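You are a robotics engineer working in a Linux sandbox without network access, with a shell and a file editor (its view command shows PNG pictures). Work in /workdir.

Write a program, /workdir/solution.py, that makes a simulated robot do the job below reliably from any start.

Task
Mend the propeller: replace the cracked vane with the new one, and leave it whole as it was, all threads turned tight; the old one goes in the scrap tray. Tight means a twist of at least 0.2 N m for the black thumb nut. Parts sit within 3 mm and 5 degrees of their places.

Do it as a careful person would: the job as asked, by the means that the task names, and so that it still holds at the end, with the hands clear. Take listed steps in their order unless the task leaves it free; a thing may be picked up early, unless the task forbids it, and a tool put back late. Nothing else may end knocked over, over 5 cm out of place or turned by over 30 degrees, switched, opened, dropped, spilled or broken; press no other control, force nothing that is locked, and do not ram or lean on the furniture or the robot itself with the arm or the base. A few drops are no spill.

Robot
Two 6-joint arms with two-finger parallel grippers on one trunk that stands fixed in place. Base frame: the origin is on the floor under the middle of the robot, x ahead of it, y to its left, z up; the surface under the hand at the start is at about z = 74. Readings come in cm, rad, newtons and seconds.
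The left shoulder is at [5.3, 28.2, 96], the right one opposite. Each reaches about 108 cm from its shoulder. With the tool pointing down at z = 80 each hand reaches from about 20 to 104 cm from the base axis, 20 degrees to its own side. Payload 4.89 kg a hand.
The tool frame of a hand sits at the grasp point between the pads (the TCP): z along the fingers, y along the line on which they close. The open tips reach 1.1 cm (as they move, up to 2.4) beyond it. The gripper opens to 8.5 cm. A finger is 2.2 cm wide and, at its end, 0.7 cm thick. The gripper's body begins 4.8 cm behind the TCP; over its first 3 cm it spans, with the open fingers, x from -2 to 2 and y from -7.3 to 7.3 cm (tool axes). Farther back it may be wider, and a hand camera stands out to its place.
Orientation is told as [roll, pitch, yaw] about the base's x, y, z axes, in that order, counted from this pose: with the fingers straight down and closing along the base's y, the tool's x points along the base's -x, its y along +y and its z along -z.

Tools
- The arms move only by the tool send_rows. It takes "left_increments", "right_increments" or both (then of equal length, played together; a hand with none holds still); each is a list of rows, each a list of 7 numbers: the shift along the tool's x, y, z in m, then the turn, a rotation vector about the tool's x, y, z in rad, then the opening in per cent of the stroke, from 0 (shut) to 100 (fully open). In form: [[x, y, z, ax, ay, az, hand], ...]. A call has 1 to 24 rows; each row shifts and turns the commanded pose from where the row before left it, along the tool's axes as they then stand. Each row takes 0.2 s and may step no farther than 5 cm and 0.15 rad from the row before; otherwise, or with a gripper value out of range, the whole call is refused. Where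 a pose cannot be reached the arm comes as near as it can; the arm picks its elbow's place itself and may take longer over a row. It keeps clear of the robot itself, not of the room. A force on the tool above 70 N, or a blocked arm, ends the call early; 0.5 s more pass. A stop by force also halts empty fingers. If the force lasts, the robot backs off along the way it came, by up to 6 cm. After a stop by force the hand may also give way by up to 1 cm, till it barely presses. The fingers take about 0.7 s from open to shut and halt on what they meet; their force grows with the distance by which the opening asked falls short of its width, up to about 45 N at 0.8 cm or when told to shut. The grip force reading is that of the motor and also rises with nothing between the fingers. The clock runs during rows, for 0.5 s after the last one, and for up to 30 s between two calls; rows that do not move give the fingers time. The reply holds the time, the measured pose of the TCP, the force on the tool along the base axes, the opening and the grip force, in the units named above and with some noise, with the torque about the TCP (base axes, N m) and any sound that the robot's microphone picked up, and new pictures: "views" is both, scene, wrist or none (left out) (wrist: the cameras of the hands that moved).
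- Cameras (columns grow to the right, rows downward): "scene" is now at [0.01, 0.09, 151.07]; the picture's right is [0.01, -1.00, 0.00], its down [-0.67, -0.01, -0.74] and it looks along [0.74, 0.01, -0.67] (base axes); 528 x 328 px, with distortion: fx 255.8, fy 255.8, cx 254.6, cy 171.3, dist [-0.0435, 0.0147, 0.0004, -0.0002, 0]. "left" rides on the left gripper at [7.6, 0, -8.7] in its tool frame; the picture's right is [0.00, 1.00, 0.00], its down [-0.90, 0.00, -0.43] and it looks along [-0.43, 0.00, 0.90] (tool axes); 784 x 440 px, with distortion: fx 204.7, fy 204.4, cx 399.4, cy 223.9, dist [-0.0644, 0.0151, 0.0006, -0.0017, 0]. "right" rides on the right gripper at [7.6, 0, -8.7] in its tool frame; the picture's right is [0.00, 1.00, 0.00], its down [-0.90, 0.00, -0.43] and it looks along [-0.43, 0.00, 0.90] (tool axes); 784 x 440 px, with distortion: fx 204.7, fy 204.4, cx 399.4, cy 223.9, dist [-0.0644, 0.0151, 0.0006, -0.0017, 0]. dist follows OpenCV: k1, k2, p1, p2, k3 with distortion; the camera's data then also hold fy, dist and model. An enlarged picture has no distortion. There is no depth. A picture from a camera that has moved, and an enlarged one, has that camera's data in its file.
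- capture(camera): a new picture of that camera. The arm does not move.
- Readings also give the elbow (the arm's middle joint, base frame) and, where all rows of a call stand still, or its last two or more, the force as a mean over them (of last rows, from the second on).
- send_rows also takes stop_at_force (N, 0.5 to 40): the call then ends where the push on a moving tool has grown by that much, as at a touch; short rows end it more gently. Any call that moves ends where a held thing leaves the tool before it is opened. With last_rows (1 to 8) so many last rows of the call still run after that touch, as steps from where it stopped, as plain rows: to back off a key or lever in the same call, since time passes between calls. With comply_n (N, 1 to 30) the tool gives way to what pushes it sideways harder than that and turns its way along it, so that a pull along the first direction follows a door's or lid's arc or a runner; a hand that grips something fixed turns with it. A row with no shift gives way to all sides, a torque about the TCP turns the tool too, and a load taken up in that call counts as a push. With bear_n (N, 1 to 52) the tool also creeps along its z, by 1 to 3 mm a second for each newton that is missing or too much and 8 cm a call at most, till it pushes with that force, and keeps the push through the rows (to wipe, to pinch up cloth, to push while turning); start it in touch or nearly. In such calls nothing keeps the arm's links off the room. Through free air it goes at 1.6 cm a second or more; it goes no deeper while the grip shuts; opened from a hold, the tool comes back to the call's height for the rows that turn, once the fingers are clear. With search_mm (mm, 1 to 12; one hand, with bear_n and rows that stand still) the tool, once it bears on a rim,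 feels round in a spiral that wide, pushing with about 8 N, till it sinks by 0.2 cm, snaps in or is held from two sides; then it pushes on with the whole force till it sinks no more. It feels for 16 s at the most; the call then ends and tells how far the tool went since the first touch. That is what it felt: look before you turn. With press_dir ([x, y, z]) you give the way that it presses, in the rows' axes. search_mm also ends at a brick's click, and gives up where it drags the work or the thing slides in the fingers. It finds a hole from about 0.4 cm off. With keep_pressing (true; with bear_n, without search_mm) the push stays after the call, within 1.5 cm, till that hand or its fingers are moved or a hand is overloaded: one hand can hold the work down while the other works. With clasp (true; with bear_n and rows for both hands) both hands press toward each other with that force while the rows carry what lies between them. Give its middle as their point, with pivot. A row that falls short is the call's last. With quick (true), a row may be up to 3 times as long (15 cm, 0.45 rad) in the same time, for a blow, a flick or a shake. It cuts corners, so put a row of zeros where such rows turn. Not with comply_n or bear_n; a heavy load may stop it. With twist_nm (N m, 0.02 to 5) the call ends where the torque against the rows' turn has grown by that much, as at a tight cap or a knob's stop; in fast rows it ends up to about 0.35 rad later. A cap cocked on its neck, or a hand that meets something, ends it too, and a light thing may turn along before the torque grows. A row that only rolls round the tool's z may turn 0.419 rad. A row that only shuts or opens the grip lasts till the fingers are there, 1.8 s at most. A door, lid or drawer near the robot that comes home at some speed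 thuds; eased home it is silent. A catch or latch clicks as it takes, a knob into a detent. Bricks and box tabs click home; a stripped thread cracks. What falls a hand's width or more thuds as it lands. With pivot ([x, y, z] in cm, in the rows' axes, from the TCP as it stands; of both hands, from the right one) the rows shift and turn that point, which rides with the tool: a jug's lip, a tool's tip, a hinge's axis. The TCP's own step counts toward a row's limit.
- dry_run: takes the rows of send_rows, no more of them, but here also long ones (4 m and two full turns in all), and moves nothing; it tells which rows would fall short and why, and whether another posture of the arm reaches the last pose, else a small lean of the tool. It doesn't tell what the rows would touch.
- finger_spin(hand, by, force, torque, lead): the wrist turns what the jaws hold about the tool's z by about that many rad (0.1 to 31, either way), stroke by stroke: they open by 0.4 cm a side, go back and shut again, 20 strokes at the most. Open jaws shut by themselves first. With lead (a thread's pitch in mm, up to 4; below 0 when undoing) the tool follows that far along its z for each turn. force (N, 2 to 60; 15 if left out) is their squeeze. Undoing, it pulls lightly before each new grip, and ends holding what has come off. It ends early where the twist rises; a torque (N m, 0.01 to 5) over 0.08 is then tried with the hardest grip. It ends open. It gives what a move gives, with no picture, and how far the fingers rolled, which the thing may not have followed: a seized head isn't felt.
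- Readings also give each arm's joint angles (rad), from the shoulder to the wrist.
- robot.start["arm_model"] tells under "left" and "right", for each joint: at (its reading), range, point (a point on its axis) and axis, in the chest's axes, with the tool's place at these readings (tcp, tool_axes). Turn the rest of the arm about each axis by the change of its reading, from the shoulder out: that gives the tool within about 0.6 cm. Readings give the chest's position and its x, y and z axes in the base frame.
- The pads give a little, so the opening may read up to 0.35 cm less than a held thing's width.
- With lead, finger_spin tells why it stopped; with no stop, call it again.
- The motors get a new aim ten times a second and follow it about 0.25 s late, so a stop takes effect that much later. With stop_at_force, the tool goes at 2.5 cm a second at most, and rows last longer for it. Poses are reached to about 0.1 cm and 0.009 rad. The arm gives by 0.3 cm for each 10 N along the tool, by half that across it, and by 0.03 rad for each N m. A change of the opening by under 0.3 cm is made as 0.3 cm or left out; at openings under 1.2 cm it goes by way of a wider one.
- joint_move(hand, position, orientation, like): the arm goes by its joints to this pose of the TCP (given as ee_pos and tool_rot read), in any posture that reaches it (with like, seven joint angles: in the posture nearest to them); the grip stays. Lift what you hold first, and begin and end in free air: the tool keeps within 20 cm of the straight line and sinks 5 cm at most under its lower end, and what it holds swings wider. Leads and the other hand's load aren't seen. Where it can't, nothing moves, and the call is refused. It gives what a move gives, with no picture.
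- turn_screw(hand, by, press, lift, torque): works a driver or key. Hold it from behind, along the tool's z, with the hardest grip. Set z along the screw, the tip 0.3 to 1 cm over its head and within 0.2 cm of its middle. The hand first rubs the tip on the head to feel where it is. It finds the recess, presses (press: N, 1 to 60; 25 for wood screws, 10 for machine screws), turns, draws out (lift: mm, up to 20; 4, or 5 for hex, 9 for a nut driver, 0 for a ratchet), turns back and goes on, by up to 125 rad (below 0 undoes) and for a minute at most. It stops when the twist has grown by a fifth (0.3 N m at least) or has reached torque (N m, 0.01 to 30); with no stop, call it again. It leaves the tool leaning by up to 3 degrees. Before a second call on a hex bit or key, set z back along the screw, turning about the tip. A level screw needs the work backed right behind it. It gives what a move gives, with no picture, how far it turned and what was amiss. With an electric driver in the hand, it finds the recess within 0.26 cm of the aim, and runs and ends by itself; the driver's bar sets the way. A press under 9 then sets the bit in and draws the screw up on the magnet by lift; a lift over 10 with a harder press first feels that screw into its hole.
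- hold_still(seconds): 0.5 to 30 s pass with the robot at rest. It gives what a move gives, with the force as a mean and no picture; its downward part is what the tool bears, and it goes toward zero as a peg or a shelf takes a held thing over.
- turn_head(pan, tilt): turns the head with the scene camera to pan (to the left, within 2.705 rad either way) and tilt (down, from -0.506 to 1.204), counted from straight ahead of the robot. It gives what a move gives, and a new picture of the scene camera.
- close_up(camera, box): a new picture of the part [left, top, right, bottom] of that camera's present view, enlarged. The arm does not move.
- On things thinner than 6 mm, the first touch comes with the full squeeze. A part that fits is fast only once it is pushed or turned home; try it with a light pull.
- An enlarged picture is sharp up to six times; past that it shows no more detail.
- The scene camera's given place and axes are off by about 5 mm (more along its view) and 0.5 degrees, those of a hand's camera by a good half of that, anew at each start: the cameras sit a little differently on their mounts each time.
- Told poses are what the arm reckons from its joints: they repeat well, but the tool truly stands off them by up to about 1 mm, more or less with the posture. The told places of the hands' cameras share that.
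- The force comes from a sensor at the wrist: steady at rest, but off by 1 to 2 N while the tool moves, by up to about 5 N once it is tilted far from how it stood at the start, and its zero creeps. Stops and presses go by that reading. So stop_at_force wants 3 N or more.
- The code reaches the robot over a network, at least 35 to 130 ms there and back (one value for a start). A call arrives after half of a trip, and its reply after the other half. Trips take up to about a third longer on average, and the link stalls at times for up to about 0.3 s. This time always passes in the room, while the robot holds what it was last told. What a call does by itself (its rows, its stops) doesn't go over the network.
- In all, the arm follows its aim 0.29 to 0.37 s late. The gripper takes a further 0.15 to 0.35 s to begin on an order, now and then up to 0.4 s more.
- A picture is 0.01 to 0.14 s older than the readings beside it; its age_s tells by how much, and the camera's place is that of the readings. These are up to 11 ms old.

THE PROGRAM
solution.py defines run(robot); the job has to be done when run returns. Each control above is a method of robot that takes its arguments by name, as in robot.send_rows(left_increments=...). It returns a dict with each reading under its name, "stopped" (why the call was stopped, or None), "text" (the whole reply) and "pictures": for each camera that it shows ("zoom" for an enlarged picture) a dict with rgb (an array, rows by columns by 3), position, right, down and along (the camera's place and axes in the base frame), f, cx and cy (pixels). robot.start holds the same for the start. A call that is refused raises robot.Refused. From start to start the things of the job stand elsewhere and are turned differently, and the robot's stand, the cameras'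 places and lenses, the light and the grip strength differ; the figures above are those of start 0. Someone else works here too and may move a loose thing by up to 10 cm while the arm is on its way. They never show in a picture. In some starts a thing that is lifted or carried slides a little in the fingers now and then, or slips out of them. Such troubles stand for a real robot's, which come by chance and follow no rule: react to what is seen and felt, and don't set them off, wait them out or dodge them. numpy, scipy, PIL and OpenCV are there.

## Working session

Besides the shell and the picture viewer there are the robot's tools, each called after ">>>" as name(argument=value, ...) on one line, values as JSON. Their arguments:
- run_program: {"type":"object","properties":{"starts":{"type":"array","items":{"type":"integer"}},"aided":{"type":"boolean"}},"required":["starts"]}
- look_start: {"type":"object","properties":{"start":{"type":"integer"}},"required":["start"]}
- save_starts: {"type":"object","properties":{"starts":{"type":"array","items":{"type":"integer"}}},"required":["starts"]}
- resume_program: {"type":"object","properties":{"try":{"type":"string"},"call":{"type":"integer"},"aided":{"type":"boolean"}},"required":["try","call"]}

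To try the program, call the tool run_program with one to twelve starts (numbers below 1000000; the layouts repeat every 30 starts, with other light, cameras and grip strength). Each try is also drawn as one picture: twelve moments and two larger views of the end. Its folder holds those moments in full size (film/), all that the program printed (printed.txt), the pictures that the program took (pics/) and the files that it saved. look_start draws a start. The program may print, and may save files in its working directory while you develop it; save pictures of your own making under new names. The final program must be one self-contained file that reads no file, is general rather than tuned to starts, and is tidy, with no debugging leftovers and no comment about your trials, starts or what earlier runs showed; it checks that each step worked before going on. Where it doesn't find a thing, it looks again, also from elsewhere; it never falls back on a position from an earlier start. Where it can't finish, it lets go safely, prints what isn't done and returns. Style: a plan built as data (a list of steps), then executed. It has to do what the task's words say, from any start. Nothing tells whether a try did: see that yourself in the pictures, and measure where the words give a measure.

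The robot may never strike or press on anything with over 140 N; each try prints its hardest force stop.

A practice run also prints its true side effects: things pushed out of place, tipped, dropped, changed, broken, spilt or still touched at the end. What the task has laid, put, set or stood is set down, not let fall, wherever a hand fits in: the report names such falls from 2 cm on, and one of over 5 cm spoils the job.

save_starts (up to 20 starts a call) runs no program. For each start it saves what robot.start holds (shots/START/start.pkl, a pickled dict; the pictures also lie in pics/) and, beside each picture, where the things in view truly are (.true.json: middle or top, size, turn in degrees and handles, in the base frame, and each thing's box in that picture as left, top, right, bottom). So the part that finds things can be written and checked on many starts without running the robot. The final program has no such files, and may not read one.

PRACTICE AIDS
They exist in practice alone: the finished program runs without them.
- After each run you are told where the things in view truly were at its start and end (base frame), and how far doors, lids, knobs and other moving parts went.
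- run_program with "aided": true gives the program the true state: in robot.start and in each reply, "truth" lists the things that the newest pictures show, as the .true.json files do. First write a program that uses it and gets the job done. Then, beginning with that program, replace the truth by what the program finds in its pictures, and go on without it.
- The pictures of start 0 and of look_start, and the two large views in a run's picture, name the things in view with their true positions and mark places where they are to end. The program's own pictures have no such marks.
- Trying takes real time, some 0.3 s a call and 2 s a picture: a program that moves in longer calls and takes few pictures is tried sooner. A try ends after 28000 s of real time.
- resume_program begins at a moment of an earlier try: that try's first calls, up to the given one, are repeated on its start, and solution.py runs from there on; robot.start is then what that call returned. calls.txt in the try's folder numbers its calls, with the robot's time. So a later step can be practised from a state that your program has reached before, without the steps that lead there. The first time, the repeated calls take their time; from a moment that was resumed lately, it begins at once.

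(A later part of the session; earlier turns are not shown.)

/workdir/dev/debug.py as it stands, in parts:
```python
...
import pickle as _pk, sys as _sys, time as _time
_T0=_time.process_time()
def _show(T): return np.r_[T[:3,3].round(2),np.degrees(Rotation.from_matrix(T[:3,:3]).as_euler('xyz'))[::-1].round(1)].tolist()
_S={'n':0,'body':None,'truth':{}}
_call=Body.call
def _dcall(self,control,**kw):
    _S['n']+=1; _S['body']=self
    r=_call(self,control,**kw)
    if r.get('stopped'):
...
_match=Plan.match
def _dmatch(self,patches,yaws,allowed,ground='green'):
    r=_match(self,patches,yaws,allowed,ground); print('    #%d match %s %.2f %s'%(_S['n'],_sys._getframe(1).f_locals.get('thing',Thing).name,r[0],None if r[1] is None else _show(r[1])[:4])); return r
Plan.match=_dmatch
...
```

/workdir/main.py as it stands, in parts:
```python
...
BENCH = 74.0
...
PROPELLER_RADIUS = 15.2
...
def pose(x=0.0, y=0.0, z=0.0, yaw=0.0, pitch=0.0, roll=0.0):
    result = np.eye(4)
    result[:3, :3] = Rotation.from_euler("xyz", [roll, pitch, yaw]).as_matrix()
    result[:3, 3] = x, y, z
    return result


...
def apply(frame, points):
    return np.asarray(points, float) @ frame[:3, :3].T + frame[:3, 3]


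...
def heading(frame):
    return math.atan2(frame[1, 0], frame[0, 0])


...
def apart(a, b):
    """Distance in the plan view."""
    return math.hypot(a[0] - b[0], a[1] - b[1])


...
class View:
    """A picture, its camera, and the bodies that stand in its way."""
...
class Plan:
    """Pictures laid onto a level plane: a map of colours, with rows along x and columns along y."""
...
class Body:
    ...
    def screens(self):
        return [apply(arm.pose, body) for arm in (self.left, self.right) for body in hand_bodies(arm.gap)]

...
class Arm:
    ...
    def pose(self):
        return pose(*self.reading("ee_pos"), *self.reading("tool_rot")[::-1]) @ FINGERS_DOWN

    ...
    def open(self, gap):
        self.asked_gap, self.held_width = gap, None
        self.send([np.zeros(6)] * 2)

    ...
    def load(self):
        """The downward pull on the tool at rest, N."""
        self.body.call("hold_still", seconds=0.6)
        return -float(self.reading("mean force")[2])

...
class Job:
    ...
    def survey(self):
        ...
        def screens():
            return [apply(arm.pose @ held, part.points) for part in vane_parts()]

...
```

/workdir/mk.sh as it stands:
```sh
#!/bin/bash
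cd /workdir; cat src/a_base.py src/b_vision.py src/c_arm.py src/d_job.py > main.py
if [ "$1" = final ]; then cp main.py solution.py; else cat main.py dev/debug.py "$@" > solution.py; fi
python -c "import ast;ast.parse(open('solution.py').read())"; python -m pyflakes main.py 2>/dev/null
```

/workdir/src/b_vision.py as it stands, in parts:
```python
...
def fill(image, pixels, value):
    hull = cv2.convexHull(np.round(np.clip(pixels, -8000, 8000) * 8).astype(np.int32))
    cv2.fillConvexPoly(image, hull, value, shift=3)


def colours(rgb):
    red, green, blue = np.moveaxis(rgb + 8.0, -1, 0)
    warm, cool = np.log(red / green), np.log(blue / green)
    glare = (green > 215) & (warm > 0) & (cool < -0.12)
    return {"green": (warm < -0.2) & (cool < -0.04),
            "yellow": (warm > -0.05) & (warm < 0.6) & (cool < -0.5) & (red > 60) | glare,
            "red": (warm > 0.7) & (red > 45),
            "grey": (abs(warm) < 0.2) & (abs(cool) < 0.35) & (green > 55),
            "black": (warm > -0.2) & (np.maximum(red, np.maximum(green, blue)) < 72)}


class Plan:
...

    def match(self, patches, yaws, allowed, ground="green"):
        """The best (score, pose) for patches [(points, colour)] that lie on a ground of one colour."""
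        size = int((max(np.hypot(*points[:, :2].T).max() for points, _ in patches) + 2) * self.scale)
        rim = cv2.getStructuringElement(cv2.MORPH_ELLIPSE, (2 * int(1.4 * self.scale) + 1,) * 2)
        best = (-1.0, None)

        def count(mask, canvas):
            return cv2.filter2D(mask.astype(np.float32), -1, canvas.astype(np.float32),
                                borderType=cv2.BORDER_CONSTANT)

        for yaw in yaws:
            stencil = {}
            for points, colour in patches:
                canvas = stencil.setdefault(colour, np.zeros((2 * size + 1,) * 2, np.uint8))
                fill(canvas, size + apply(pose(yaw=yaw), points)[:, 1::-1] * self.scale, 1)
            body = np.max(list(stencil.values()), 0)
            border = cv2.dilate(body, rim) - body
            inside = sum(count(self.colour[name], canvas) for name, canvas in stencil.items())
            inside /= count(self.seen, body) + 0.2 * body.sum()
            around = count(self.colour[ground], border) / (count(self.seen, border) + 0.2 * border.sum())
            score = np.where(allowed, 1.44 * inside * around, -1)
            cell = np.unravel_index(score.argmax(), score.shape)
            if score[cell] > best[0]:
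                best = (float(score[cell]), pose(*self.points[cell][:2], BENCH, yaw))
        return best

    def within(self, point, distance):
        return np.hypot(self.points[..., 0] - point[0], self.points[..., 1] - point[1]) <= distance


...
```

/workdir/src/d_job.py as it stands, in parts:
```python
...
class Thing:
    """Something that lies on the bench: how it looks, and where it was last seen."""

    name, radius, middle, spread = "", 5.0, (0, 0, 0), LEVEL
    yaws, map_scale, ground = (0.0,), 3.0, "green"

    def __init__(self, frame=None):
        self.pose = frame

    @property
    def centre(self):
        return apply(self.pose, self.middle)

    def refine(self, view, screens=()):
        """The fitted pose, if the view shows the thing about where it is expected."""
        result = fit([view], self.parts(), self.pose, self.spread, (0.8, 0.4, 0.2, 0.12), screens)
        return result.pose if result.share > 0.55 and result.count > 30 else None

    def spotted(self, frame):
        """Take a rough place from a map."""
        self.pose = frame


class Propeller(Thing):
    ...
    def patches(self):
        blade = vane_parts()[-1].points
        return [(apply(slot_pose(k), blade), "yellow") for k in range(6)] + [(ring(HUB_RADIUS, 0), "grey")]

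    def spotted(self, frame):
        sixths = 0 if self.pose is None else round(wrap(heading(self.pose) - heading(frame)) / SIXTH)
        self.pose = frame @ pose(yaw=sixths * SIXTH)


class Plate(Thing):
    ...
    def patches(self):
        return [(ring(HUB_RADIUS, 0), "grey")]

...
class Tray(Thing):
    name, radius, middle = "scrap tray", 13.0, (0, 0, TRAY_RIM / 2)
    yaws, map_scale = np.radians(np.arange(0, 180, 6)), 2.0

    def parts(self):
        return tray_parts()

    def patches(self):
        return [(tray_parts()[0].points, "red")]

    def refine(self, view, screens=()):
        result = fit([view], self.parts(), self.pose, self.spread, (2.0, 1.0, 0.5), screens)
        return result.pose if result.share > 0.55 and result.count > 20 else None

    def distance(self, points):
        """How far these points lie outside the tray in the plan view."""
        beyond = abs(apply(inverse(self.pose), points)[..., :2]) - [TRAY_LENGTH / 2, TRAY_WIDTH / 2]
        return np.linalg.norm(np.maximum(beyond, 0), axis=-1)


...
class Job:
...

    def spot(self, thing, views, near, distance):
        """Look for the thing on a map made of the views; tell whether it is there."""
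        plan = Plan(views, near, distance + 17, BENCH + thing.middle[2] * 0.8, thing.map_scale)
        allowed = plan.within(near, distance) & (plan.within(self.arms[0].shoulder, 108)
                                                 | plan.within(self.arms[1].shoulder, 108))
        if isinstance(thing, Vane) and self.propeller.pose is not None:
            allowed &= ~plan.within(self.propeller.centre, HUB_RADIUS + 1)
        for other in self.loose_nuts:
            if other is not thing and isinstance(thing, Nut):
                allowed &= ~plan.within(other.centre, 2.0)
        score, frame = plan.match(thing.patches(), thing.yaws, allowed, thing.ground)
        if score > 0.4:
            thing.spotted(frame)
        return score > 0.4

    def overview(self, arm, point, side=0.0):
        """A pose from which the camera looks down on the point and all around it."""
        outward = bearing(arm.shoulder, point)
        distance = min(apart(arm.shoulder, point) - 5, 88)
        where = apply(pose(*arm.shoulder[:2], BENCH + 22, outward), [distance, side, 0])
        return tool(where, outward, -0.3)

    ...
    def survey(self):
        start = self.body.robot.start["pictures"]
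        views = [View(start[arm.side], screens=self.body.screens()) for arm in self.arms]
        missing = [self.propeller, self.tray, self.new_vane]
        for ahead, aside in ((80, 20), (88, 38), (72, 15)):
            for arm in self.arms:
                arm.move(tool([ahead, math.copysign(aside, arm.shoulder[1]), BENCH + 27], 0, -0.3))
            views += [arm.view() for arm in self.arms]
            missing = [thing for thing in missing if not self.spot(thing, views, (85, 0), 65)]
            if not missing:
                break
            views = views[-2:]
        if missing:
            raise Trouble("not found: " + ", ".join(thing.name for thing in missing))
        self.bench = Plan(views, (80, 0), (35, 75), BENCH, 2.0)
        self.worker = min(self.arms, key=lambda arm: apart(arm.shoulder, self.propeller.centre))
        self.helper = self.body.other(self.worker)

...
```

>>> run_program(starts=[0,1,2,3,4,5,6,7,8,9,10,11], aided=true)

```text
start 0: the program ran to its end; ended at 5 s after 5 calls; force stops 0; side effects: none; picture: runs/016_start0/film.png
truly, at the start (base frame, cm): propeller hub middle [85.8, -5.6, 76.3], turned -124.0 degrees; vane middle [80.8, -12.9, 75.5], turned -124.0 degrees; vane middle [89.6, -13.5, 75.5], turned -64.0 degrees; vane middle [94.5, -6.2, 75.5], turned -4.0 degrees; vane middle [90.7, 1.7, 75.5], turned 56.0 degrees; vane middle [81.9, 2.3, 75.5], turned 116.0 degrees; vane middle [81.3, -35.5, 75.4], turned 0.0 degrees; clamp plate middle [85.8, -5.6, 77.2], turned -124.0 degrees; black thumb nut middle [85.5, -9.4, 78.0], turned -124.0 degrees; black thumb nut middle [89.2, -3.9, 78.0], turned -124.0 degrees; black thumb nut middle [82.6, -3.4, 78.0], turned -124.0 degrees; cracked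 vane middle [77.0, -4.9, 75.5], turned 176.0 degrees; scrap tray top [84.4, 40.5, 74.4], turned -113.0 degrees; scrap tray middle [84.4, 40.5, 75.7], turned -113.0 degrees
truly, at the end (base frame, cm): propeller hub middle [85.8, -5.6, 76.3], turned -124.0 degrees; vane middle [80.8, -12.9, 75.5], turned -124.0 degrees; vane middle [89.6, -13.5, 75.5], turned -64.0 degrees; vane middle [94.5, -6.2, 75.5], turned -4.0 degrees; vane middle [90.7, 1.7, 75.5], turned 56.0 degrees; vane middle [81.9, 2.3, 75.5], turned 116.0 degrees; vane middle [81.3, -35.5, 75.4], turned 0.0 degrees; clamp plate middle [85.8, -5.6, 77.2], turned -124.0 degrees; black thumb nut middle [85.5, -9.4, 78.0], turned -124.0 degrees; black thumb nut middle [89.2, -3.9, 78.0], turned -124.0 degrees; black thumb nut middle [82.6, -3.4, 78.0], turned -124.0 degrees; cracked vane middle [77.0, -4.9, 75.5], turned 176.0 degrees; scrap tray top [84.4, 40.5, 74.4], turned -113.0 degrees; scrap tray middle [84.4, 40.5, 75.7], turned -113.0 degrees

start 1: the program ran to its end; ended at 4 s after 5 calls; force stops 0; side effects: none; picture: runs/016_start1/film.png
truly, at the start (base frame, cm): propeller hub middle [83.2, -10.7, 76.3], turned -29.0 degrees; vane middle [90.9, -15.0, 75.5], turned -29.0 degrees; vane middle [90.8, -6.2, 75.5], turned 31.0 degrees; vane middle [83.1, -1.9, 75.5], turned 91.0 degrees; vane middle [75.5, -6.4, 75.5], turned 151.0 degrees; vane middle [75.6, -15.2, 75.5], turned -149.0 degrees; vane middle [86.3, -45.5, 75.4], turned 0.0 degrees; clamp plate middle [83.2, -10.8, 77.2], turned -29.0 degrees; black thumb nut middle [87.0, -10.7, 78.0], turned -29.0 degrees; black thumb nut middle [81.3, -7.5, 78.0], turned -29.0 degrees; black thumb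 nut middle [81.4, -14.1, 78.0], turned -29.0 degrees; cracked vane middle [83.3, -19.5, 75.5], turned -89.0 degrees; scrap tray top [80.1, 26.8, 74.4], turned -61.0 degrees; scrap tray middle [80.1, 26.8, 75.7], turned -61.0 degrees
truly, at the end (base frame, cm): propeller hub middle [83.2, -10.7, 76.3], turned -29.0 degrees; vane middle [90.9, -15.0, 75.5], turned -29.0 degrees; vane middle [90.8, -6.2, 75.5], turned 31.0 degrees; vane middle [83.1, -1.9, 75.5], turned 91.0 degrees; vane middle [75.5, -6.4, 75.5], turned 151.0 degrees; vane middle [75.6, -15.2, 75.5], turned -149.0 degrees; vane middle [86.3, -45.5, 75.4], turned 0.0 degrees; clamp plate middle [83.2, -10.8, 77.2], turned -29.0 degrees; black thumb nut middle [87.0, -10.7, 78.0], turned -29.0 degrees; black thumb nut middle [81.3, -7.5, 78.0], turned -29.0 degrees; black thumb nut middle [81.4, -14.1, 78.0], turned -29.0 degrees; cracked vane middle [83.3, -19.5, 75.5], turned -89.0 degrees; scrap tray top [80.1, 26.8, 74.4], turned -61.0 degrees; scrap tray middle [80.1, 26.8, 75.7], turned -61.0 degrees; propeller leaflet middle [111.9, -14.8, 87.3], turned -98.0 degrees

start 2: the program ran to its end; ended at 5 s after 5 calls; force stops 0; side effects: none; picture: runs/016_start2/film.png
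truly, at the start (base frame, cm): propeller hub middle [84.2, 13.2, 76.3], turned -114.0 degrees; vane middle [80.6, 5.2, 75.5], turned -114.0 degrees; vane middle [89.3, 6.1, 75.5], turned -54.0 degrees; vane middle [92.9, 14.1, 75.5], turned 6.0 degrees; vane middle [87.8, 21.2, 75.5], turned 66.0 degrees; vane middle [79.0, 20.3, 75.5], turned 126.0 degrees; vane middle [81.3, -35.5, 75.4], turned 0.0 degrees; clamp plate middle [84.1, 13.2, 77.2], turned -114.0 degrees; black thumb nut middle [84.5, 9.4, 78.0], turned -114.0 degrees; black thumb nut middle [87.2, 15.4, 78.0], turned -114.0 degrees; black thumb nut middle [80.7, 14.8, 78.0], turned -114.0 degrees; cracked vane middle [75.4, 12.3, 75.5], turned -174.0 degrees; scrap tray top [83.6, 39.8, 74.4], turned -105.0 degrees; scrap tray middle [83.6, 39.8, 75.7], turned -105.0 degrees
truly, at the end (base frame, cm): propeller hub middle [84.2, 13.2, 76.3], turned -114.0 degrees; vane middle [80.6, 5.2, 75.5], turned -114.0 degrees; vane middle [89.3, 6.1, 75.5], turned -54.0 degrees; vane middle [92.9, 14.1, 75.5], turned 6.0 degrees; vane middle [87.8, 21.2, 75.5], turned 66.0 degrees; vane middle [79.0, 20.3, 75.5], turned 126.0 degrees; vane middle [81.3, -35.5, 75.4], turned 0.0 degrees; clamp plate middle [84.1, 13.2, 77.2], turned -114.0 degrees; black thumb nut middle [84.5, 9.4, 78.0], turned -114.0 degrees; black thumb nut middle [87.2, 15.4, 78.0], turned -114.0 degrees; black thumb nut middle [80.7, 14.8, 78.0], turned -114.0 degrees; cracked vane middle [75.4, 12.3, 75.5], turned -174.0 degrees; scrap tray top [83.6, 39.8, 74.4], turned -105.0 degrees; scrap tray middle [83.6, 39.8, 75.7], turned -105.0 degrees; propeller leaflet middle [115.5, -5.2, 87.3], turned -101.0 degrees

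start 3: the program ran to its end; ended at 5 s after 5 calls; force stops 0; side effects: none; picture: runs/016_start3/film.png
truly, at the start (base frame, cm): propeller hub middle [81.6, -2.0, 76.3], turned -96.0 degrees; vane middle [80.8, -10.8, 75.5], turned -96.0 degrees; vane middle [88.8, -7.2, 75.5], turned -36.0 degrees; vane middle [89.7, 1.6, 75.5], turned 24.0 degrees; vane middle [82.5, 6.7, 75.5], turned 84.0 degrees; vane middle [74.5, 3.1, 75.5], turned 144.0 degrees; vane middle [81.3, -30.5, 75.4], turned 0.0 degrees; clamp plate middle [81.6, -2.0, 77.2], turned -96.0 degrees; black thumb nut middle [83.2, -5.5, 78.0], turned -96.0 degrees; black thumb nut middle [83.9, 1.0, 78.0], turned -96.0 degrees; black thumb nut middle [77.9, -1.7, 78.0], turned -96.0 degrees; cracked vane middle [73.6, -5.7, 75.5], turned -156.0 degrees; scrap tray top [85.0, 32.5, 74.4], turned -119.0 degrees; scrap tray middle [85.0, 32.5, 75.7], turned -119.0 degrees
truly, at the end (base frame, cm): propeller hub middle [81.6, -2.0, 76.3], turned -96.0 degrees; vane middle [80.8, -10.8, 75.5], turned -96.0 degrees; vane middle [88.8, -7.2, 75.5], turned -36.0 degrees; vane middle [89.7, 1.6, 75.5], turned 24.0 degrees; vane middle [82.5, 6.7, 75.5], turned 84.0 degrees; vane middle [74.5, 3.1, 75.5], turned 144.0 degrees; vane middle [81.3, -30.5, 75.4], turned 0.0 degrees; clamp plate middle [81.6, -2.0, 77.2], turned -96.0 degrees; black thumb nut middle [83.2, -5.5, 78.0], turned -96.0 degrees; black thumb nut middle [83.9, 1.0, 78.0], turned -96.0 degrees; black thumb nut middle [77.9, -1.7, 78.0], turned -96.0 degrees; cracked vane middle [73.6, -5.7, 75.5], turned -156.0 degrees; scrap tray top [85.0, 32.5, 74.4], turned -119.0 degrees; scrap tray middle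 [85.0, 32.5, 75.7], turned -119.0 degrees; propeller leaflet middle [118.8, 15.3, 87.3], turned -93.0 degrees

start 4: the program ran to its end; ended at 5 s after 5 calls; force stops 0; side effects: none; picture: runs/016_start4/film.png
truly, at the start (base frame, cm): propeller hub middle [79.8, -3.5, 76.3], turned -42.0 degrees; vane middle [86.4, -9.4, 75.5], turned -42.0 degrees; vane middle [88.2, -0.8, 75.5], turned 18.0 degrees; vane middle [81.6, 5.1, 75.5], turned 78.0 degrees; vane middle [73.3, 2.4, 75.5], turned 138.0 degrees; vane middle [71.5, -6.2, 75.5], turned -162.0 degrees; vane middle [81.3, -35.5, 75.4], turned 0.0 degrees; clamp plate middle [79.8, -3.5, 77.2], turned -42.0 degrees; black thumb nut middle [83.5, -4.3, 78.0], turned -42.0 degrees; black thumb nut middle [78.6, 0.1, 78.0], turned -42.0 degrees; black thumb nut middle [77.3, -6.3, 78.0], turned -42.0 degrees; cracked vane middle [78.0, -12.1, 75.5], turned -102.0 degrees; scrap tray top [80.1, 26.3, 74.4], turned -55.0 degrees; scrap tray middle [80.1, 26.3, 75.7], turned -55.0 degrees
truly, at the end (base frame, cm): propeller hub middle [79.8, -3.5, 76.3], turned -42.0 degrees; vane middle [86.4, -9.4, 75.5], turned -42.0 degrees; vane middle [88.2, -0.8, 75.5], turned 18.0 degrees; vane middle [81.6, 5.1, 75.5], turned 78.0 degrees; vane middle [73.3, 2.4, 75.5], turned 138.0 degrees; vane middle [71.5, -6.2, 75.5], turned -162.0 degrees; vane middle [81.3, -35.5, 75.4], turned 0.0 degrees; clamp plate middle [79.8, -3.5, 77.2], turned -42.0 degrees; black thumb nut middle [83.5, -4.3, 78.0], turned -42.0 degrees; black thumb nut middle [78.6, 0.1, 78.0], turned -42.0 degrees; black thumb nut middle [77.3, -6.3, 78.0], turned -42.0 degrees; cracked vane middle [78.0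, -12.1, 75.5], turned -102.0 degrees; scrap tray top [80.1, 26.3, 74.4], turned -55.0 degrees; scrap tray middle [80.1, 26.3, 75.7], turned -55.0 degrees; propeller leaflet middle [111.4, -2.9, 87.3], turned -96.0 degrees

start 5: the program ran to its end; ended at 5 s after 5 calls; force stops 0; side effects: none; picture: runs/016_start5/film.png
truly, at the start (base frame, cm): propeller hub middle [85.5, -12.2, 76.3], turned -119.0 degrees; vane middle [81.1, -19.9, 75.5], turned -119.0 degrees; vane middle [89.9, -19.8, 75.5], turned -60.0 degrees; vane middle [94.3, -12.1, 75.5], turned 1.0 degrees; vane middle [89.8, -4.6, 75.5], turned 61.0 degrees; vane middle [81.0, -4.6, 75.5], turned 121.0 degrees; vane middle [86.3, -45.5, 75.4], turned 0.0 degrees; clamp plate middle [85.4, -12.2, 77.2], turned -119.0 degrees; black thumb nut middle [85.5, -16.0, 78.0], turned -119.0 degrees; black thumb nut middle [88.7, -10.3, 78.0], turned -119.0 degrees; black thumb nut middle [82.2, -10.4, 78.0], turned -119.0 degrees; cracked vane middle [76.7, -12.3, 75.5], turned -179.0 degrees; scrap tray top [81.3, 20.4, 74.4], turned -83.0 degrees; scrap tray middle [81.3, 20.4, 75.7], turned -83.0 degrees
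truly, at the end (base frame, cm): propeller hub middle [85.5, -12.2, 76.3], turned -119.0 degrees; vane middle [81.1, -19.9, 75.5], turned -119.0 degrees; vane middle [89.9, -19.8, 75.5], turned -60.0 degrees; vane middle [94.3, -12.1, 75.5], turned 1.0 degrees; vane middle [89.8, -4.6, 75.5], turned 61.0 degrees; vane middle [81.0, -4.6, 75.5], turned 121.0 degrees; vane middle [86.3, -45.5, 75.4], turned 0.0 degrees; clamp plate middle [85.4, -12.2, 77.2], turned -119.0 degrees; black thumb nut middle [85.5, -16.0, 78.0], turned -119.0 degrees; black thumb nut middle [88.7, -10.3, 78.0], turned -119.0 degrees; black thumb nut middle [82.2, -10.4, 78.0], turned -119.0 degrees; cracked vane middle [76.7, -12.3, 75.5], turned -179.0 degrees; scrap tray top [81.3, 20.4, 74.4], turned -83.0 degrees; scrap tray middle [81.3, 20.4, 75.7], turned -83.0 degrees; propeller leaflet middle [117.2, -19.4, 87.3], turned -80.0 degrees

start 6: the program ran to its end; ended at 5 s after 5 calls; force stops 0; side effects: none; picture: runs/016_start6/film.png
truly, at the start (base frame, cm): propeller hub middle [78.0, -14.6, 76.3], turned -68.0 degrees; vane middle [81.3, -22.8, 75.5], turned -68.0 degrees; vane middle [86.7, -15.9, 75.5], turned -8.0 degrees; vane middle [83.5, -7.7, 75.5], turned 52.0 degrees; vane middle [74.8, -6.4, 75.5], turned 112.0 degrees; vane middle [69.3, -13.4, 75.5], turned 172.0 degrees; vane middle [81.3, -50.5, 75.4], turned 0.0 degrees; clamp plate middle [78.0, -14.6, 77.2], turned -68.0 degrees; black thumb nut middle [81.0, -17.0, 78.0], turned -68.0 degrees; black thumb nut middle [78.6, -10.9, 78.0], turned -68.0 degrees; black thumb nut middle [74.5, -16.0, 78.0], turned -68.0 degrees; cracked vane middle [72.6, -21.5, 75.5], turned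 -128.0 degrees; scrap tray top [88.2, 24.1, 74.4], turned -81.0 degrees; scrap tray middle [88.2, 24.1, 75.7], turned -81.0 degrees
truly, at the end (base frame, cm): propeller hub middle [78.0, -14.6, 76.3], turned -68.0 degrees; vane middle [81.3, -22.8, 75.5], turned -68.0 degrees; vane middle [86.7, -15.9, 75.5], turned -8.0 degrees; vane middle [83.5, -7.7, 75.5], turned 52.0 degrees; vane middle [74.8, -6.4, 75.5], turned 112.0 degrees; vane middle [69.3, -13.4, 75.5], turned 172.0 degrees; vane middle [81.3, -50.5, 75.4], turned 0.0 degrees; clamp plate middle [78.0, -14.6, 77.2], turned -68.0 degrees; black thumb nut middle [81.0, -17.0, 78.0], turned -68.0 degrees; black thumb nut middle [78.6, -10.9, 78.0], turned -68.0 degrees; black thumb nut middle [74.5, -16.0, 78.0], turned -68.0 degrees; cracked vane middle [72.6, -21.5, 75.5], turned -128.0 degrees; scrap tray top [88.2, 24.1, 74.4], turned -81.0 degrees; scrap tray middle [88.2, 24.1, 75.7], turned -81.0 degrees; propeller leaflet middle [115.4, -17.4, 87.3], turned -88.0 degrees

start 7: the program ran to its end; ended at 4 s after 5 calls; force stops 0; side effects: none; picture: runs/016_start7/film.png
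truly, at the start (base frame, cm): propeller hub middle [83.3, -5.4, 76.3], turned -115.0 degrees; vane middle [79.6, -13.4, 75.5], turned -115.0 degrees; vane middle [88.3, -12.6, 75.5], turned -55.0 degrees; vane middle [92.1, -4.7, 75.5], turned 5.0 degrees; vane middle [87.1, 2.6, 75.5], turned 65.0 degrees; vane middle [78.3, 1.8, 75.5], turned 125.0 degrees; vane middle [81.3, -40.5, 75.4], turned 0.0 degrees; clamp plate middle [83.3, -5.4, 77.2], turned -115.0 degrees; black thumb nut middle [83.6, -9.2, 78.0], turned -115.0 degrees; black thumb nut middle [86.5, -3.2, 78.0], turned -115.0 degrees; black thumb nut middle [79.9, -3.8, 78.0], turned -115.0 degrees; cracked vane middle [74.6, -6.1, 75.5], turned -175.0 degrees; scrap tray top [84.3, 34.1, 74.4], turned -56.0 degrees; scrap tray middle [84.3, 34.1, 75.7], turned -56.0 degrees
truly, at the end (base frame, cm): propeller hub middle [83.3, -5.4, 76.3], turned -115.0 degrees; vane middle [79.6, -13.4, 75.5], turned -115.0 degrees; vane middle [88.3, -12.6, 75.5], turned -55.0 degrees; vane middle [92.1, -4.7, 75.5], turned 5.0 degrees; vane middle [87.1, 2.6, 75.5], turned 65.0 degrees; vane middle [78.3, 1.8, 75.5], turned 125.0 degrees; vane middle [81.3, -40.5, 75.4], turned 0.0 degrees; clamp plate middle [83.3, -5.4, 77.2], turned -115.0 degrees; black thumb nut middle [83.6, -9.2, 78.0], turned -115.0 degrees; black thumb nut middle [86.5, -3.2, 78.0], turned -115.0 degrees; black thumb nut middle [79.9, -3.8, 78.0], turned -115.0 degrees; cracked vane middle [74.6, -6.1, 75.5], turned -175.0 degrees; scrap tray top [84.3, 34.1, 74.4], turned -56.0 degrees; scrap tray middle [84.3, 34.1, 75.7], turned -56.0 degrees; propeller leaflet middle [113.9, 3.9, 87.3], turned -97.0 degrees

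start 8: the program ran to its end; ended at 5 s after 5 calls; force stops 0; side effects: none; picture: runs/016_start8/film.png
truly, at the start (base frame, cm): propeller hub middle [88.5, -28.1, 76.3], turned -34.0 degrees; vane middle [95.8, -32.9, 75.5], turned -33.0 degrees; vane middle [96.3, -24.2, 75.5], turned 26.0 degrees; vane middle [89.0, -19.3, 75.5], turned 87.0 degrees; vane middle [81.1, -23.2, 75.5], turned 146.0 degrees; vane middle [80.6, -32.0, 75.5], turned -154.0 degrees; vane middle [86.3, -50.5, 75.4], turned 0.0 degrees; clamp plate middle [88.5, -28.1, 77.2], turned -34.0 degrees; black thumb nut middle [92.3, -28.3, 78.0], turned -34.0 degrees; black thumb nut middle [86.8, -24.7, 78.0], turned -34.0 degrees; black thumb nut middle [86.4, -31.3, 78.0], turned -34.0 degrees; cracked vane middle [87.9, -36.9, 75.5], turned -94.0 degrees; scrap tray top [88.4, 18.4, 74.4], turned -113.0 degrees; scrap tray middle [88.4, 18.4, 75.7], turned -113.0 degrees
truly, at the end (base frame, cm): propeller hub middle [88.5, -28.1, 76.3], turned -34.0 degrees; vane middle [95.8, -32.9, 75.5], turned -33.0 degrees; vane middle [96.3, -24.2, 75.5], turned 26.0 degrees; vane middle [89.0, -19.3, 75.5], turned 87.0 degrees; vane middle [81.1, -23.2, 75.5], turned 146.0 degrees; vane middle [80.6, -32.0, 75.5], turned -154.0 degrees; vane middle [86.3, -50.5, 75.4], turned 0.0 degrees; clamp plate middle [88.5, -28.1, 77.2], turned -34.0 degrees; black thumb nut middle [92.3, -28.3, 78.0], turned -34.0 degrees; black thumb nut middle [86.8, -24.7, 78.0], turned -34.0 degrees; black thumb nut middle [86.4, -31.3, 78.0], turned -34.0 degrees; cracked vane middle [87.9, -36.9, 75.5], turned -94.0 degrees; scrap tray top [88.4, 18.4, 74.4], turned -113.0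 degrees; scrap tray middle [88.4, 18.4, 75.7], turned -113.0 degrees; propeller leaflet middle [119.1, -10.8, 87.3], turned -93.0 degrees

start 9: the program ran to its end; ended at 5 s after 5 calls; force stops 0; side effects: none; picture: runs/016_start9/film.png
truly, at the start (base frame, cm): propeller hub middle [77.3, 0.0, 76.3], turned -84.0 degrees; vane middle [78.2, -8.7, 75.5], turned -84.0 degrees; vane middle [85.3, -3.5, 75.5], turned -24.0 degrees; vane middle [84.4, 5.2, 75.5], turned 36.0 degrees; vane middle [76.3, 8.8, 75.5], turned 96.0 degrees; vane middle [69.2, 3.6, 75.5], turned 156.0 degrees; vane middle [81.3, -35.5, 75.4], turned 0.0 degrees; clamp plate middle [77.3, 0.0, 77.2], turned -84.0 degrees; black thumb nut middle [79.5, -3.0, 78.0], turned -84.0 degrees; black thumb nut middle [78.8, 3.5, 78.0], turned -84.0 degrees; black thumb nut middle [73.5, -0.4, 78.0], turned -84.0 degrees; cracked vane middle [70.2, -5.2, 75.5], turned -144.0 degrees; scrap tray top [80.3, 31.4, 74.4], turned -101.0 degrees; scrap tray middle [80.3, 31.4, 75.7], turned -101.0 degrees
truly, at the end (base frame, cm): propeller hub middle [77.3, 0.0, 76.3], turned -84.0 degrees; vane middle [78.2, -8.7, 75.5], turned -84.0 degrees; vane middle [85.3, -3.5, 75.5], turned -24.0 degrees; vane middle [84.4, 5.2, 75.5], turned 36.0 degrees; vane middle [76.3, 8.8, 75.5], turned 96.0 degrees; vane middle [69.2, 3.6, 75.5], turned 156.0 degrees; vane middle [81.3, -35.5, 75.4], turned 0.0 degrees; clamp plate middle [77.3, 0.0, 77.2], turned -84.0 degrees; black thumb nut middle [79.5, -3.0, 78.0], turned -84.0 degrees; black thumb nut middle [78.8, 3.5, 78.0], turned -84.0 degrees; black thumb nut middle [73.5, -0.4, 78.0], turned -84.0 degrees; cracked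 vane middle [70.2, -5.2, 75.5], turned -144.0 degrees; scrap tray top [80.3, 31.4, 74.4], turned -101.0 degrees; scrap tray middle [80.3, 31.4, 75.7], turned -101.0 degrees; propeller leaflet middle [112.8, -0.6, 87.3], turned -83.0 degrees

start 10: the program ran to its end; ended at 5 s after 5 calls; force stops 0; side effects: none; picture: runs/016_start10/film.png
truly, at the start (base frame, cm): propeller hub middle [84.9, -5.8, 76.3], turned -97.0 degrees; vane middle [83.7, -14.6, 75.5], turned -97.0 degrees; vane middle [91.9, -11.2, 75.5], turned -37.0 degrees; vane middle [93.0, -2.5, 75.5], turned 23.0 degrees; vane middle [86.0, 2.9, 75.5], turned 83.0 degrees; vane middle [77.9, -0.5, 75.5], turned 143.0 degrees; vane middle [86.3, -30.5, 75.4], turned 0.0 degrees; clamp plate middle [84.9, -5.8, 77.2], turned -97.0 degrees; black thumb nut middle [86.3, -9.4, 78.0], turned -97.0 degrees; black thumb nut middle [87.2, -2.8, 78.0], turned -97.0 degrees; black thumb nut middle [81.1, -5.4, 78.0], turned -97.0 degrees; cracked vane middle [76.7, -9.2, 75.5], turned -157.0 degrees; scrap tray top [83.0, 25.4, 74.4], turned -63.0 degrees; scrap tray middle [83.0, 25.4, 75.7], turned -63.0 degrees
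truly, at the end (base frame, cm): propeller hub middle [84.9, -5.8, 76.3], turned -97.0 degrees; vane middle [83.7, -14.6, 75.5], turned -97.0 degrees; vane middle [91.9, -11.2, 75.5], turned -37.0 degrees; vane middle [93.0, -2.5, 75.5], turned 23.0 degrees; vane middle [86.0, 2.9, 75.5], turned 83.0 degrees; vane middle [77.9, -0.5, 75.5], turned 143.0 degrees; vane middle [86.3, -30.5, 75.4], turned 0.0 degrees; clamp plate middle [84.9, -5.8, 77.2], turned -97.0 degrees; black thumb nut middle [86.3, -9.4, 78.0], turned -97.0 degrees; black thumb nut middle [87.2, -2.8, 78.0], turned -97.0 degrees; black thumb nut middle [81.1, -5.4, 78.0], turned -97.0 degrees; cracked vane middle [76.7, -9.2, 75.5], turned -157.0 degrees; scrap tray top [83.0, 25.4, 74.4], turned -63.0 degrees; scrap tray middle [83.0, 25.4, 75.7], turned -63.0 degrees

start 11: the program ran to its end; ended at 5 s after 5 calls; force stops 0; side effects: none; picture: runs/016_start11/film.png
truly, at the start (base frame, cm): propeller hub middle [78.5, 5.7, 76.3], turned -47.0 degrees; vane middle [84.5, -0.8, 75.5], turned -47.0 degrees; vane middle [87.1, 7.6, 75.5], turned 12.0 degrees; vane middle [81.2, 14.1, 75.5], turned 73.0 degrees; vane middle [72.6, 12.2, 75.5], turned 132.0 degrees; vane middle [69.9, 3.8, 75.5], turned -167.0 degrees; vane middle [81.3, -40.5, 75.4], turned 0.0 degrees; clamp plate middle [78.5, 5.7, 77.2], turned -47.0 degrees; black thumb nut middle [82.2, 4.6, 78.0], turned -47.0 degrees; black thumb nut middle [77.7, 9.4, 78.0], turned -47.0 degrees; black thumb nut middle [75.7, 3.1, 78.0], turned -47.0 degrees; cracked vane middle [75.9, -2.7, 75.5], turned -107.0 degrees; scrap tray top [83.8, 33.9, 74.4], turned -92.0 degrees; scrap tray middle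 [83.8, 33.9, 75.7], turned -92.0 degrees
truly, at the end (base frame, cm): propeller hub middle [78.5, 5.7, 76.3], turned -47.0 degrees; vane middle [84.5, -0.8, 75.5], turned -47.0 degrees; vane middle [87.1, 7.6, 75.5], turned 12.0 degrees; vane middle [81.2, 14.1, 75.5], turned 73.0 degrees; vane middle [72.6, 12.2, 75.5], turned 132.0 degrees; vane middle [69.9, 3.8, 75.5], turned -167.0 degrees; vane middle [81.3, -40.5, 75.4], turned 0.0 degrees; clamp plate middle [78.5, 5.7, 77.2], turned -47.0 degrees; black thumb nut middle [82.2, 4.6, 78.0], turned -47.0 degrees; black thumb nut middle [77.7, 9.4, 78.0], turned -47.0 degrees; black thumb nut middle [75.7, 3.1, 78.0], turned -47.0 degrees; cracked vane middle [75.9, -2.7, 75.5], turned -107.0 degrees; scrap tray top [83.8, 33.9, 74.4], turned -92.0 degrees; scrap tray middle [83.8, 33.9, 75.7], turned -92.0 degrees
```

```bash
cd /workdir; cat > dev/t4.py <<'EOF'
exec(open('main.py').read())
import pickle,sys,time; sys.path.insert(0,'dev'); from reach import lay
from PIL import Image
class Rb: pass
def loadsurvey(s):
    d=pickle.load(open(f'runs/016_start{s}/survey.pkl','rb'))
    r=Rb(); r.start=d['start']; J=Job(r)
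    v0=[View(r.start['pictures'][a.side],screens=J.body.screens()) for a in J.arms]
    v1=[View(p,screens=sc) for p,sc,_ in d['views']]
    return J,v0,v1,d
if __name__=='__main__':
    ims=[]
    for s in (2,8):
        J,v0,v1,d=loadsurvey(s)
        P=Plan(v1,(85,0),(33,65),75,6.0)
        ims.append(np.vstack([np.hstack([v.rgb for v in v1[::-1]])[::2,::2][:, :781],P.rgb[::-1,::-1]]).astype(np.uint8))
    Image.fromarray(np.hstack(ims)).save('pics/m.png')
EOF
python dev/t4.py
```

```text
(no output)
```

View /workdir/pics/m.png

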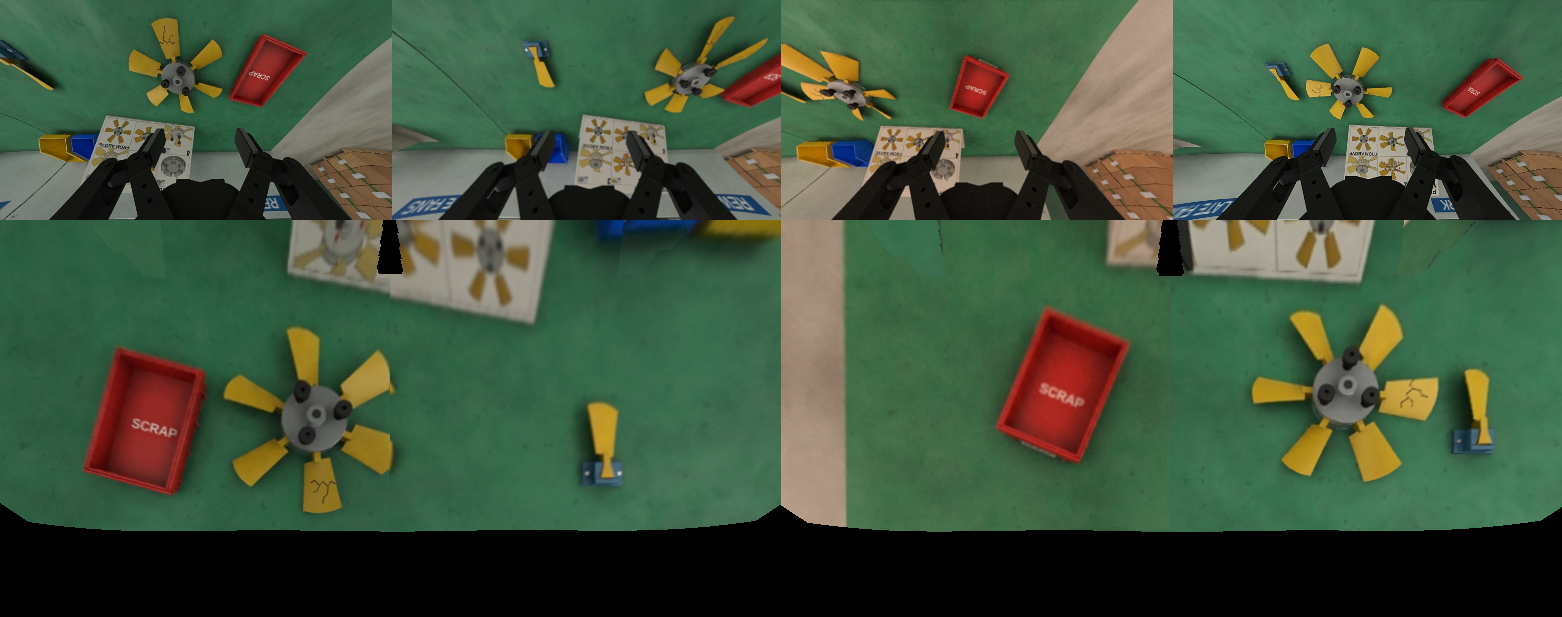

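```bash
cd /workdir; python - <<'EOF'
import re
p='src/b_vision.py'; s=open(p).read()
s=s.replace('''    return {"green": (warm < -0.2) & (cool < -0.04),
''','''    return {"green": (warm < -0.2) & (cool < -0.04),
            "green or blue": warm < -0.2,
''')
a=s.index('    def match(self'); b=s.index('    def within(')
s=s[:a]+'''    def hide(self, mask):
        self.seen &= ~mask
        self.colour = {name: found & self.seen for name, found in self.colour.items()}

    def match(self, patches, yaws, allowed, ground, fringe):
        """The best (score, pose) for patches [(points, colour)] with the ground's colour beyond their fringe."""
        size = int((max(np.hypot(*points[:, :2].T).max() for points, _ in patches) + fringe + 2) * self.scale)
        best = (-1.0, None)

        def count(mask, canvas):
            return cv2.filter2D(mask.astype(np.float32), -1, canvas.astype(np.float32),
                                borderType=cv2.BORDER_CONSTANT)

        for yaw in yaws:
            stencil = {}
            for points, colour in patches:
                canvas = stencil.setdefault(colour, np.zeros((2 * size + 1,) * 2, np.uint8))
                fill(canvas, size + apply(pose(yaw=yaw), points)[:, 1::-1] * self.scale, 1)
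            body = np.max(list(stencil.values()), 0)
            distance = cv2.distanceTransform(1 - body, cv2.DIST_L2, 5) / self.scale
            border = (distance > fringe) & (distance < fringe + 1.4)
            inside = sum(count(self.colour[name], canvas) for name, canvas in stencil.items())
            inside /= count(self.seen, body) + 0.2 * body.sum()
            around = count(self.colour[ground], border) / (count(self.seen, border) + 0.2 * border.sum())
            score = cv2.GaussianBlur(1.44 * inside * around, (0, 0), 0.1 + 0.6 * fringe * self.scale)
            score[~allowed] = -1
            cell = np.unravel_index(score.argmax(), score.shape)
            if score[cell] > best[0]:
                best = (float(score[cell]), pose(*self.points[cell][:2], BENCH, yaw))
        return best

'''+s[b:]
open(p,'w').write(s)
p='src/d_job.py'; s=open(p).read()
s=s.replace('''    yaws, map_scale, ground = (0.0,), 3.0, "green"
''','''    yaws, map_scale, ground, fringe, size = (0.0,), 3.0, "green or blue", 0.3, PROPELLER_RADIUS
''')
s=s.replace('''    yaws, map_scale = np.radians(np.arange(0, 180, 6)), 2.0''','''    yaws, map_scale, fringe = np.radians(np.arange(0, 180, 6)), 2.0, 1.5''')
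a=s.index('    def spot(self'); b=s.index('    def overview(')
s=s[:a]+'''    def spot(self, thing, views, near, distance):
        """Look for the thing on a map made of the views; tell whether it is there."""
        plan = Plan(views, near, np.minimum(distance + 17, (40, 80)), BENCH + thing.middle[2] * 0.8, thing.map_scale)
        allowed = plan.within(near, distance) & (plan.within(self.arms[0].shoulder, 108)
                                                 | plan.within(self.arms[1].shoulder, 108))
        if isinstance(thing, Vane) and self.propeller.pose is not None:
            plan.hide(plan.within(self.propeller.centre, PROPELLER_RADIUS + 1.5))
        for other in self.loose_nuts:
            if other is not thing and isinstance(thing, Nut):
                allowed &= ~plan.within(other.centre, 2.0)
        score, frame = plan.match(thing.patches(), thing.yaws, allowed, thing.ground, thing.fringe)
        if score > 0.4:
            thing.spotted(frame)
        return score > 0.4

'''+s[b:]
s=s.replace("BENCH + 27], 0, -0.3))","BENCH + 27], 0, -0.1))")
open(p,'w').write(s)
p='dev/debug.py'; s=open(p).read()
s=s.replace("def _dmatch(self,patches,yaws,allowed,ground='green'):\n    r=_match(self,patches,yaws,allowed,ground)","def _dmatch(self,*a):\n    r=_match(self,*a)")
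s=s.replace("_T0=_time.process_time()","""_T0=_time.process_time()
import builtins as _bi
def print(*a):
    t=' '.join(map(str,a))
    with open('log.txt','a') as f: f.write(t+'\\n')
    if not t.startswith((' ','==','done')): _bi.print(t[:160])""")
open(p,'w').write(s)
EOF
./mk.sh
cat > dev/t5.py <<'EOF'
exec(open('dev/t4.py').read().split("if __name__")[0])
_m=Plan.match; SC=[]
def mm(self,*a):
    r=_m(self,*a); SC.append(round(r[0],2)); return r
Plan.match=mm
def errs(J,s):
    T=lay(s); g=lambda n:[t for t in T if t['name']==n]
    h=g('propeller hub')[0]; tr=g('scrap tray')[0]; nv=[t for t in g('vane') if apart(t['centre'],h['centre'])>14][0]
    out=[]
    for th,t,mid,per,off in ((J.propeller,h,[0,0,0],60,0),(J.tray,tr,[0,0,0],180,90),(J.new_vane,nv,[6.2,0,0],360,0)):
        if th.pose is None: out.append(None); continue
        e=apply(th.pose,mid)[:2]-t['centre'][:2]; a=(math.degrees(heading(th.pose))-t['yaw']-off+per/2)%per-per/2
        out.append((*e.round(1).tolist(),round(a)))
    return out
for s in range(12):
    J,v0,v1,d=loadsurvey(s); t=time.time(); SC.clear()
    for th in (J.propeller,J.tray,J.new_vane): J.spot(th,v0+v1,(85,0),65)
    print(s,errs(J,s),SC,round(time.time()-t,1))
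EOF
python dev/t5.py
```

```text
0 [(-0.1, -0.4, 0), (0.6, 0.0, -1), (0.2, -0.8, 0)] [0.66, 0.7, 0.74] 4.5
1 [(-0.2, 0.0, 1), (0.9, -0.3, 1), (0.5, -1.0, 8)] [0.69, 0.76, 0.65] 4.6
2 [(0.1, -0.2, 2), (0.4, 0.7, 3), (0.2, -0.3, 8)] [0.69, 0.67, 0.73] 4.3
3 [(0.1, -0.7, 0), (0.5, 0.0, -1), (0.6, -0.8, 0)] [0.69, 0.75, 0.77] 4.3
4 [(0.2, -0.2, -2), (1.4, -0.3, 1), (0.5, -0.6, 8)] [0.7, 0.79, 0.74] 4.3
5 [(-0.2, 0.2, -1), (0.7, 0.1, -1), (0.8, -0.6, 8)] [0.68, 0.74, 0.66] 3.8
6 [(0.0, -0.4, 0), (1.3, -0.1, -3), (0.8, -0.6, 8)] [0.77, 0.7, 0.74] 3.8
7 [(-0.3, 0.1, -1), (1.2, 0.4, 2), (0.5, -0.3, 8)] [0.66, 0.7, 0.76] 3.8
8 [(0.2, -0.6, 2), (1.6, 0.1, -1), (0.9, -0.8, 0)] [0.67, 0.71, 0.69] 4.5
9 [(0.0, 0.0, 0), (0.7, 0.6, -1), (0.6, -0.5, 0)] [0.68, 0.78, 0.73] 4.4
10 [(0.1, -0.2, 1), (1.0, 0.1, -3), (0.6, -0.2, 0)] [0.66, 0.77, 0.77] 4.3
11 [(-0.2, -0.4, -1), (0.7, 0.6, 2), (0.5, -0.6, 8)] [0.68, 0.75, 0.69] 4.4
```

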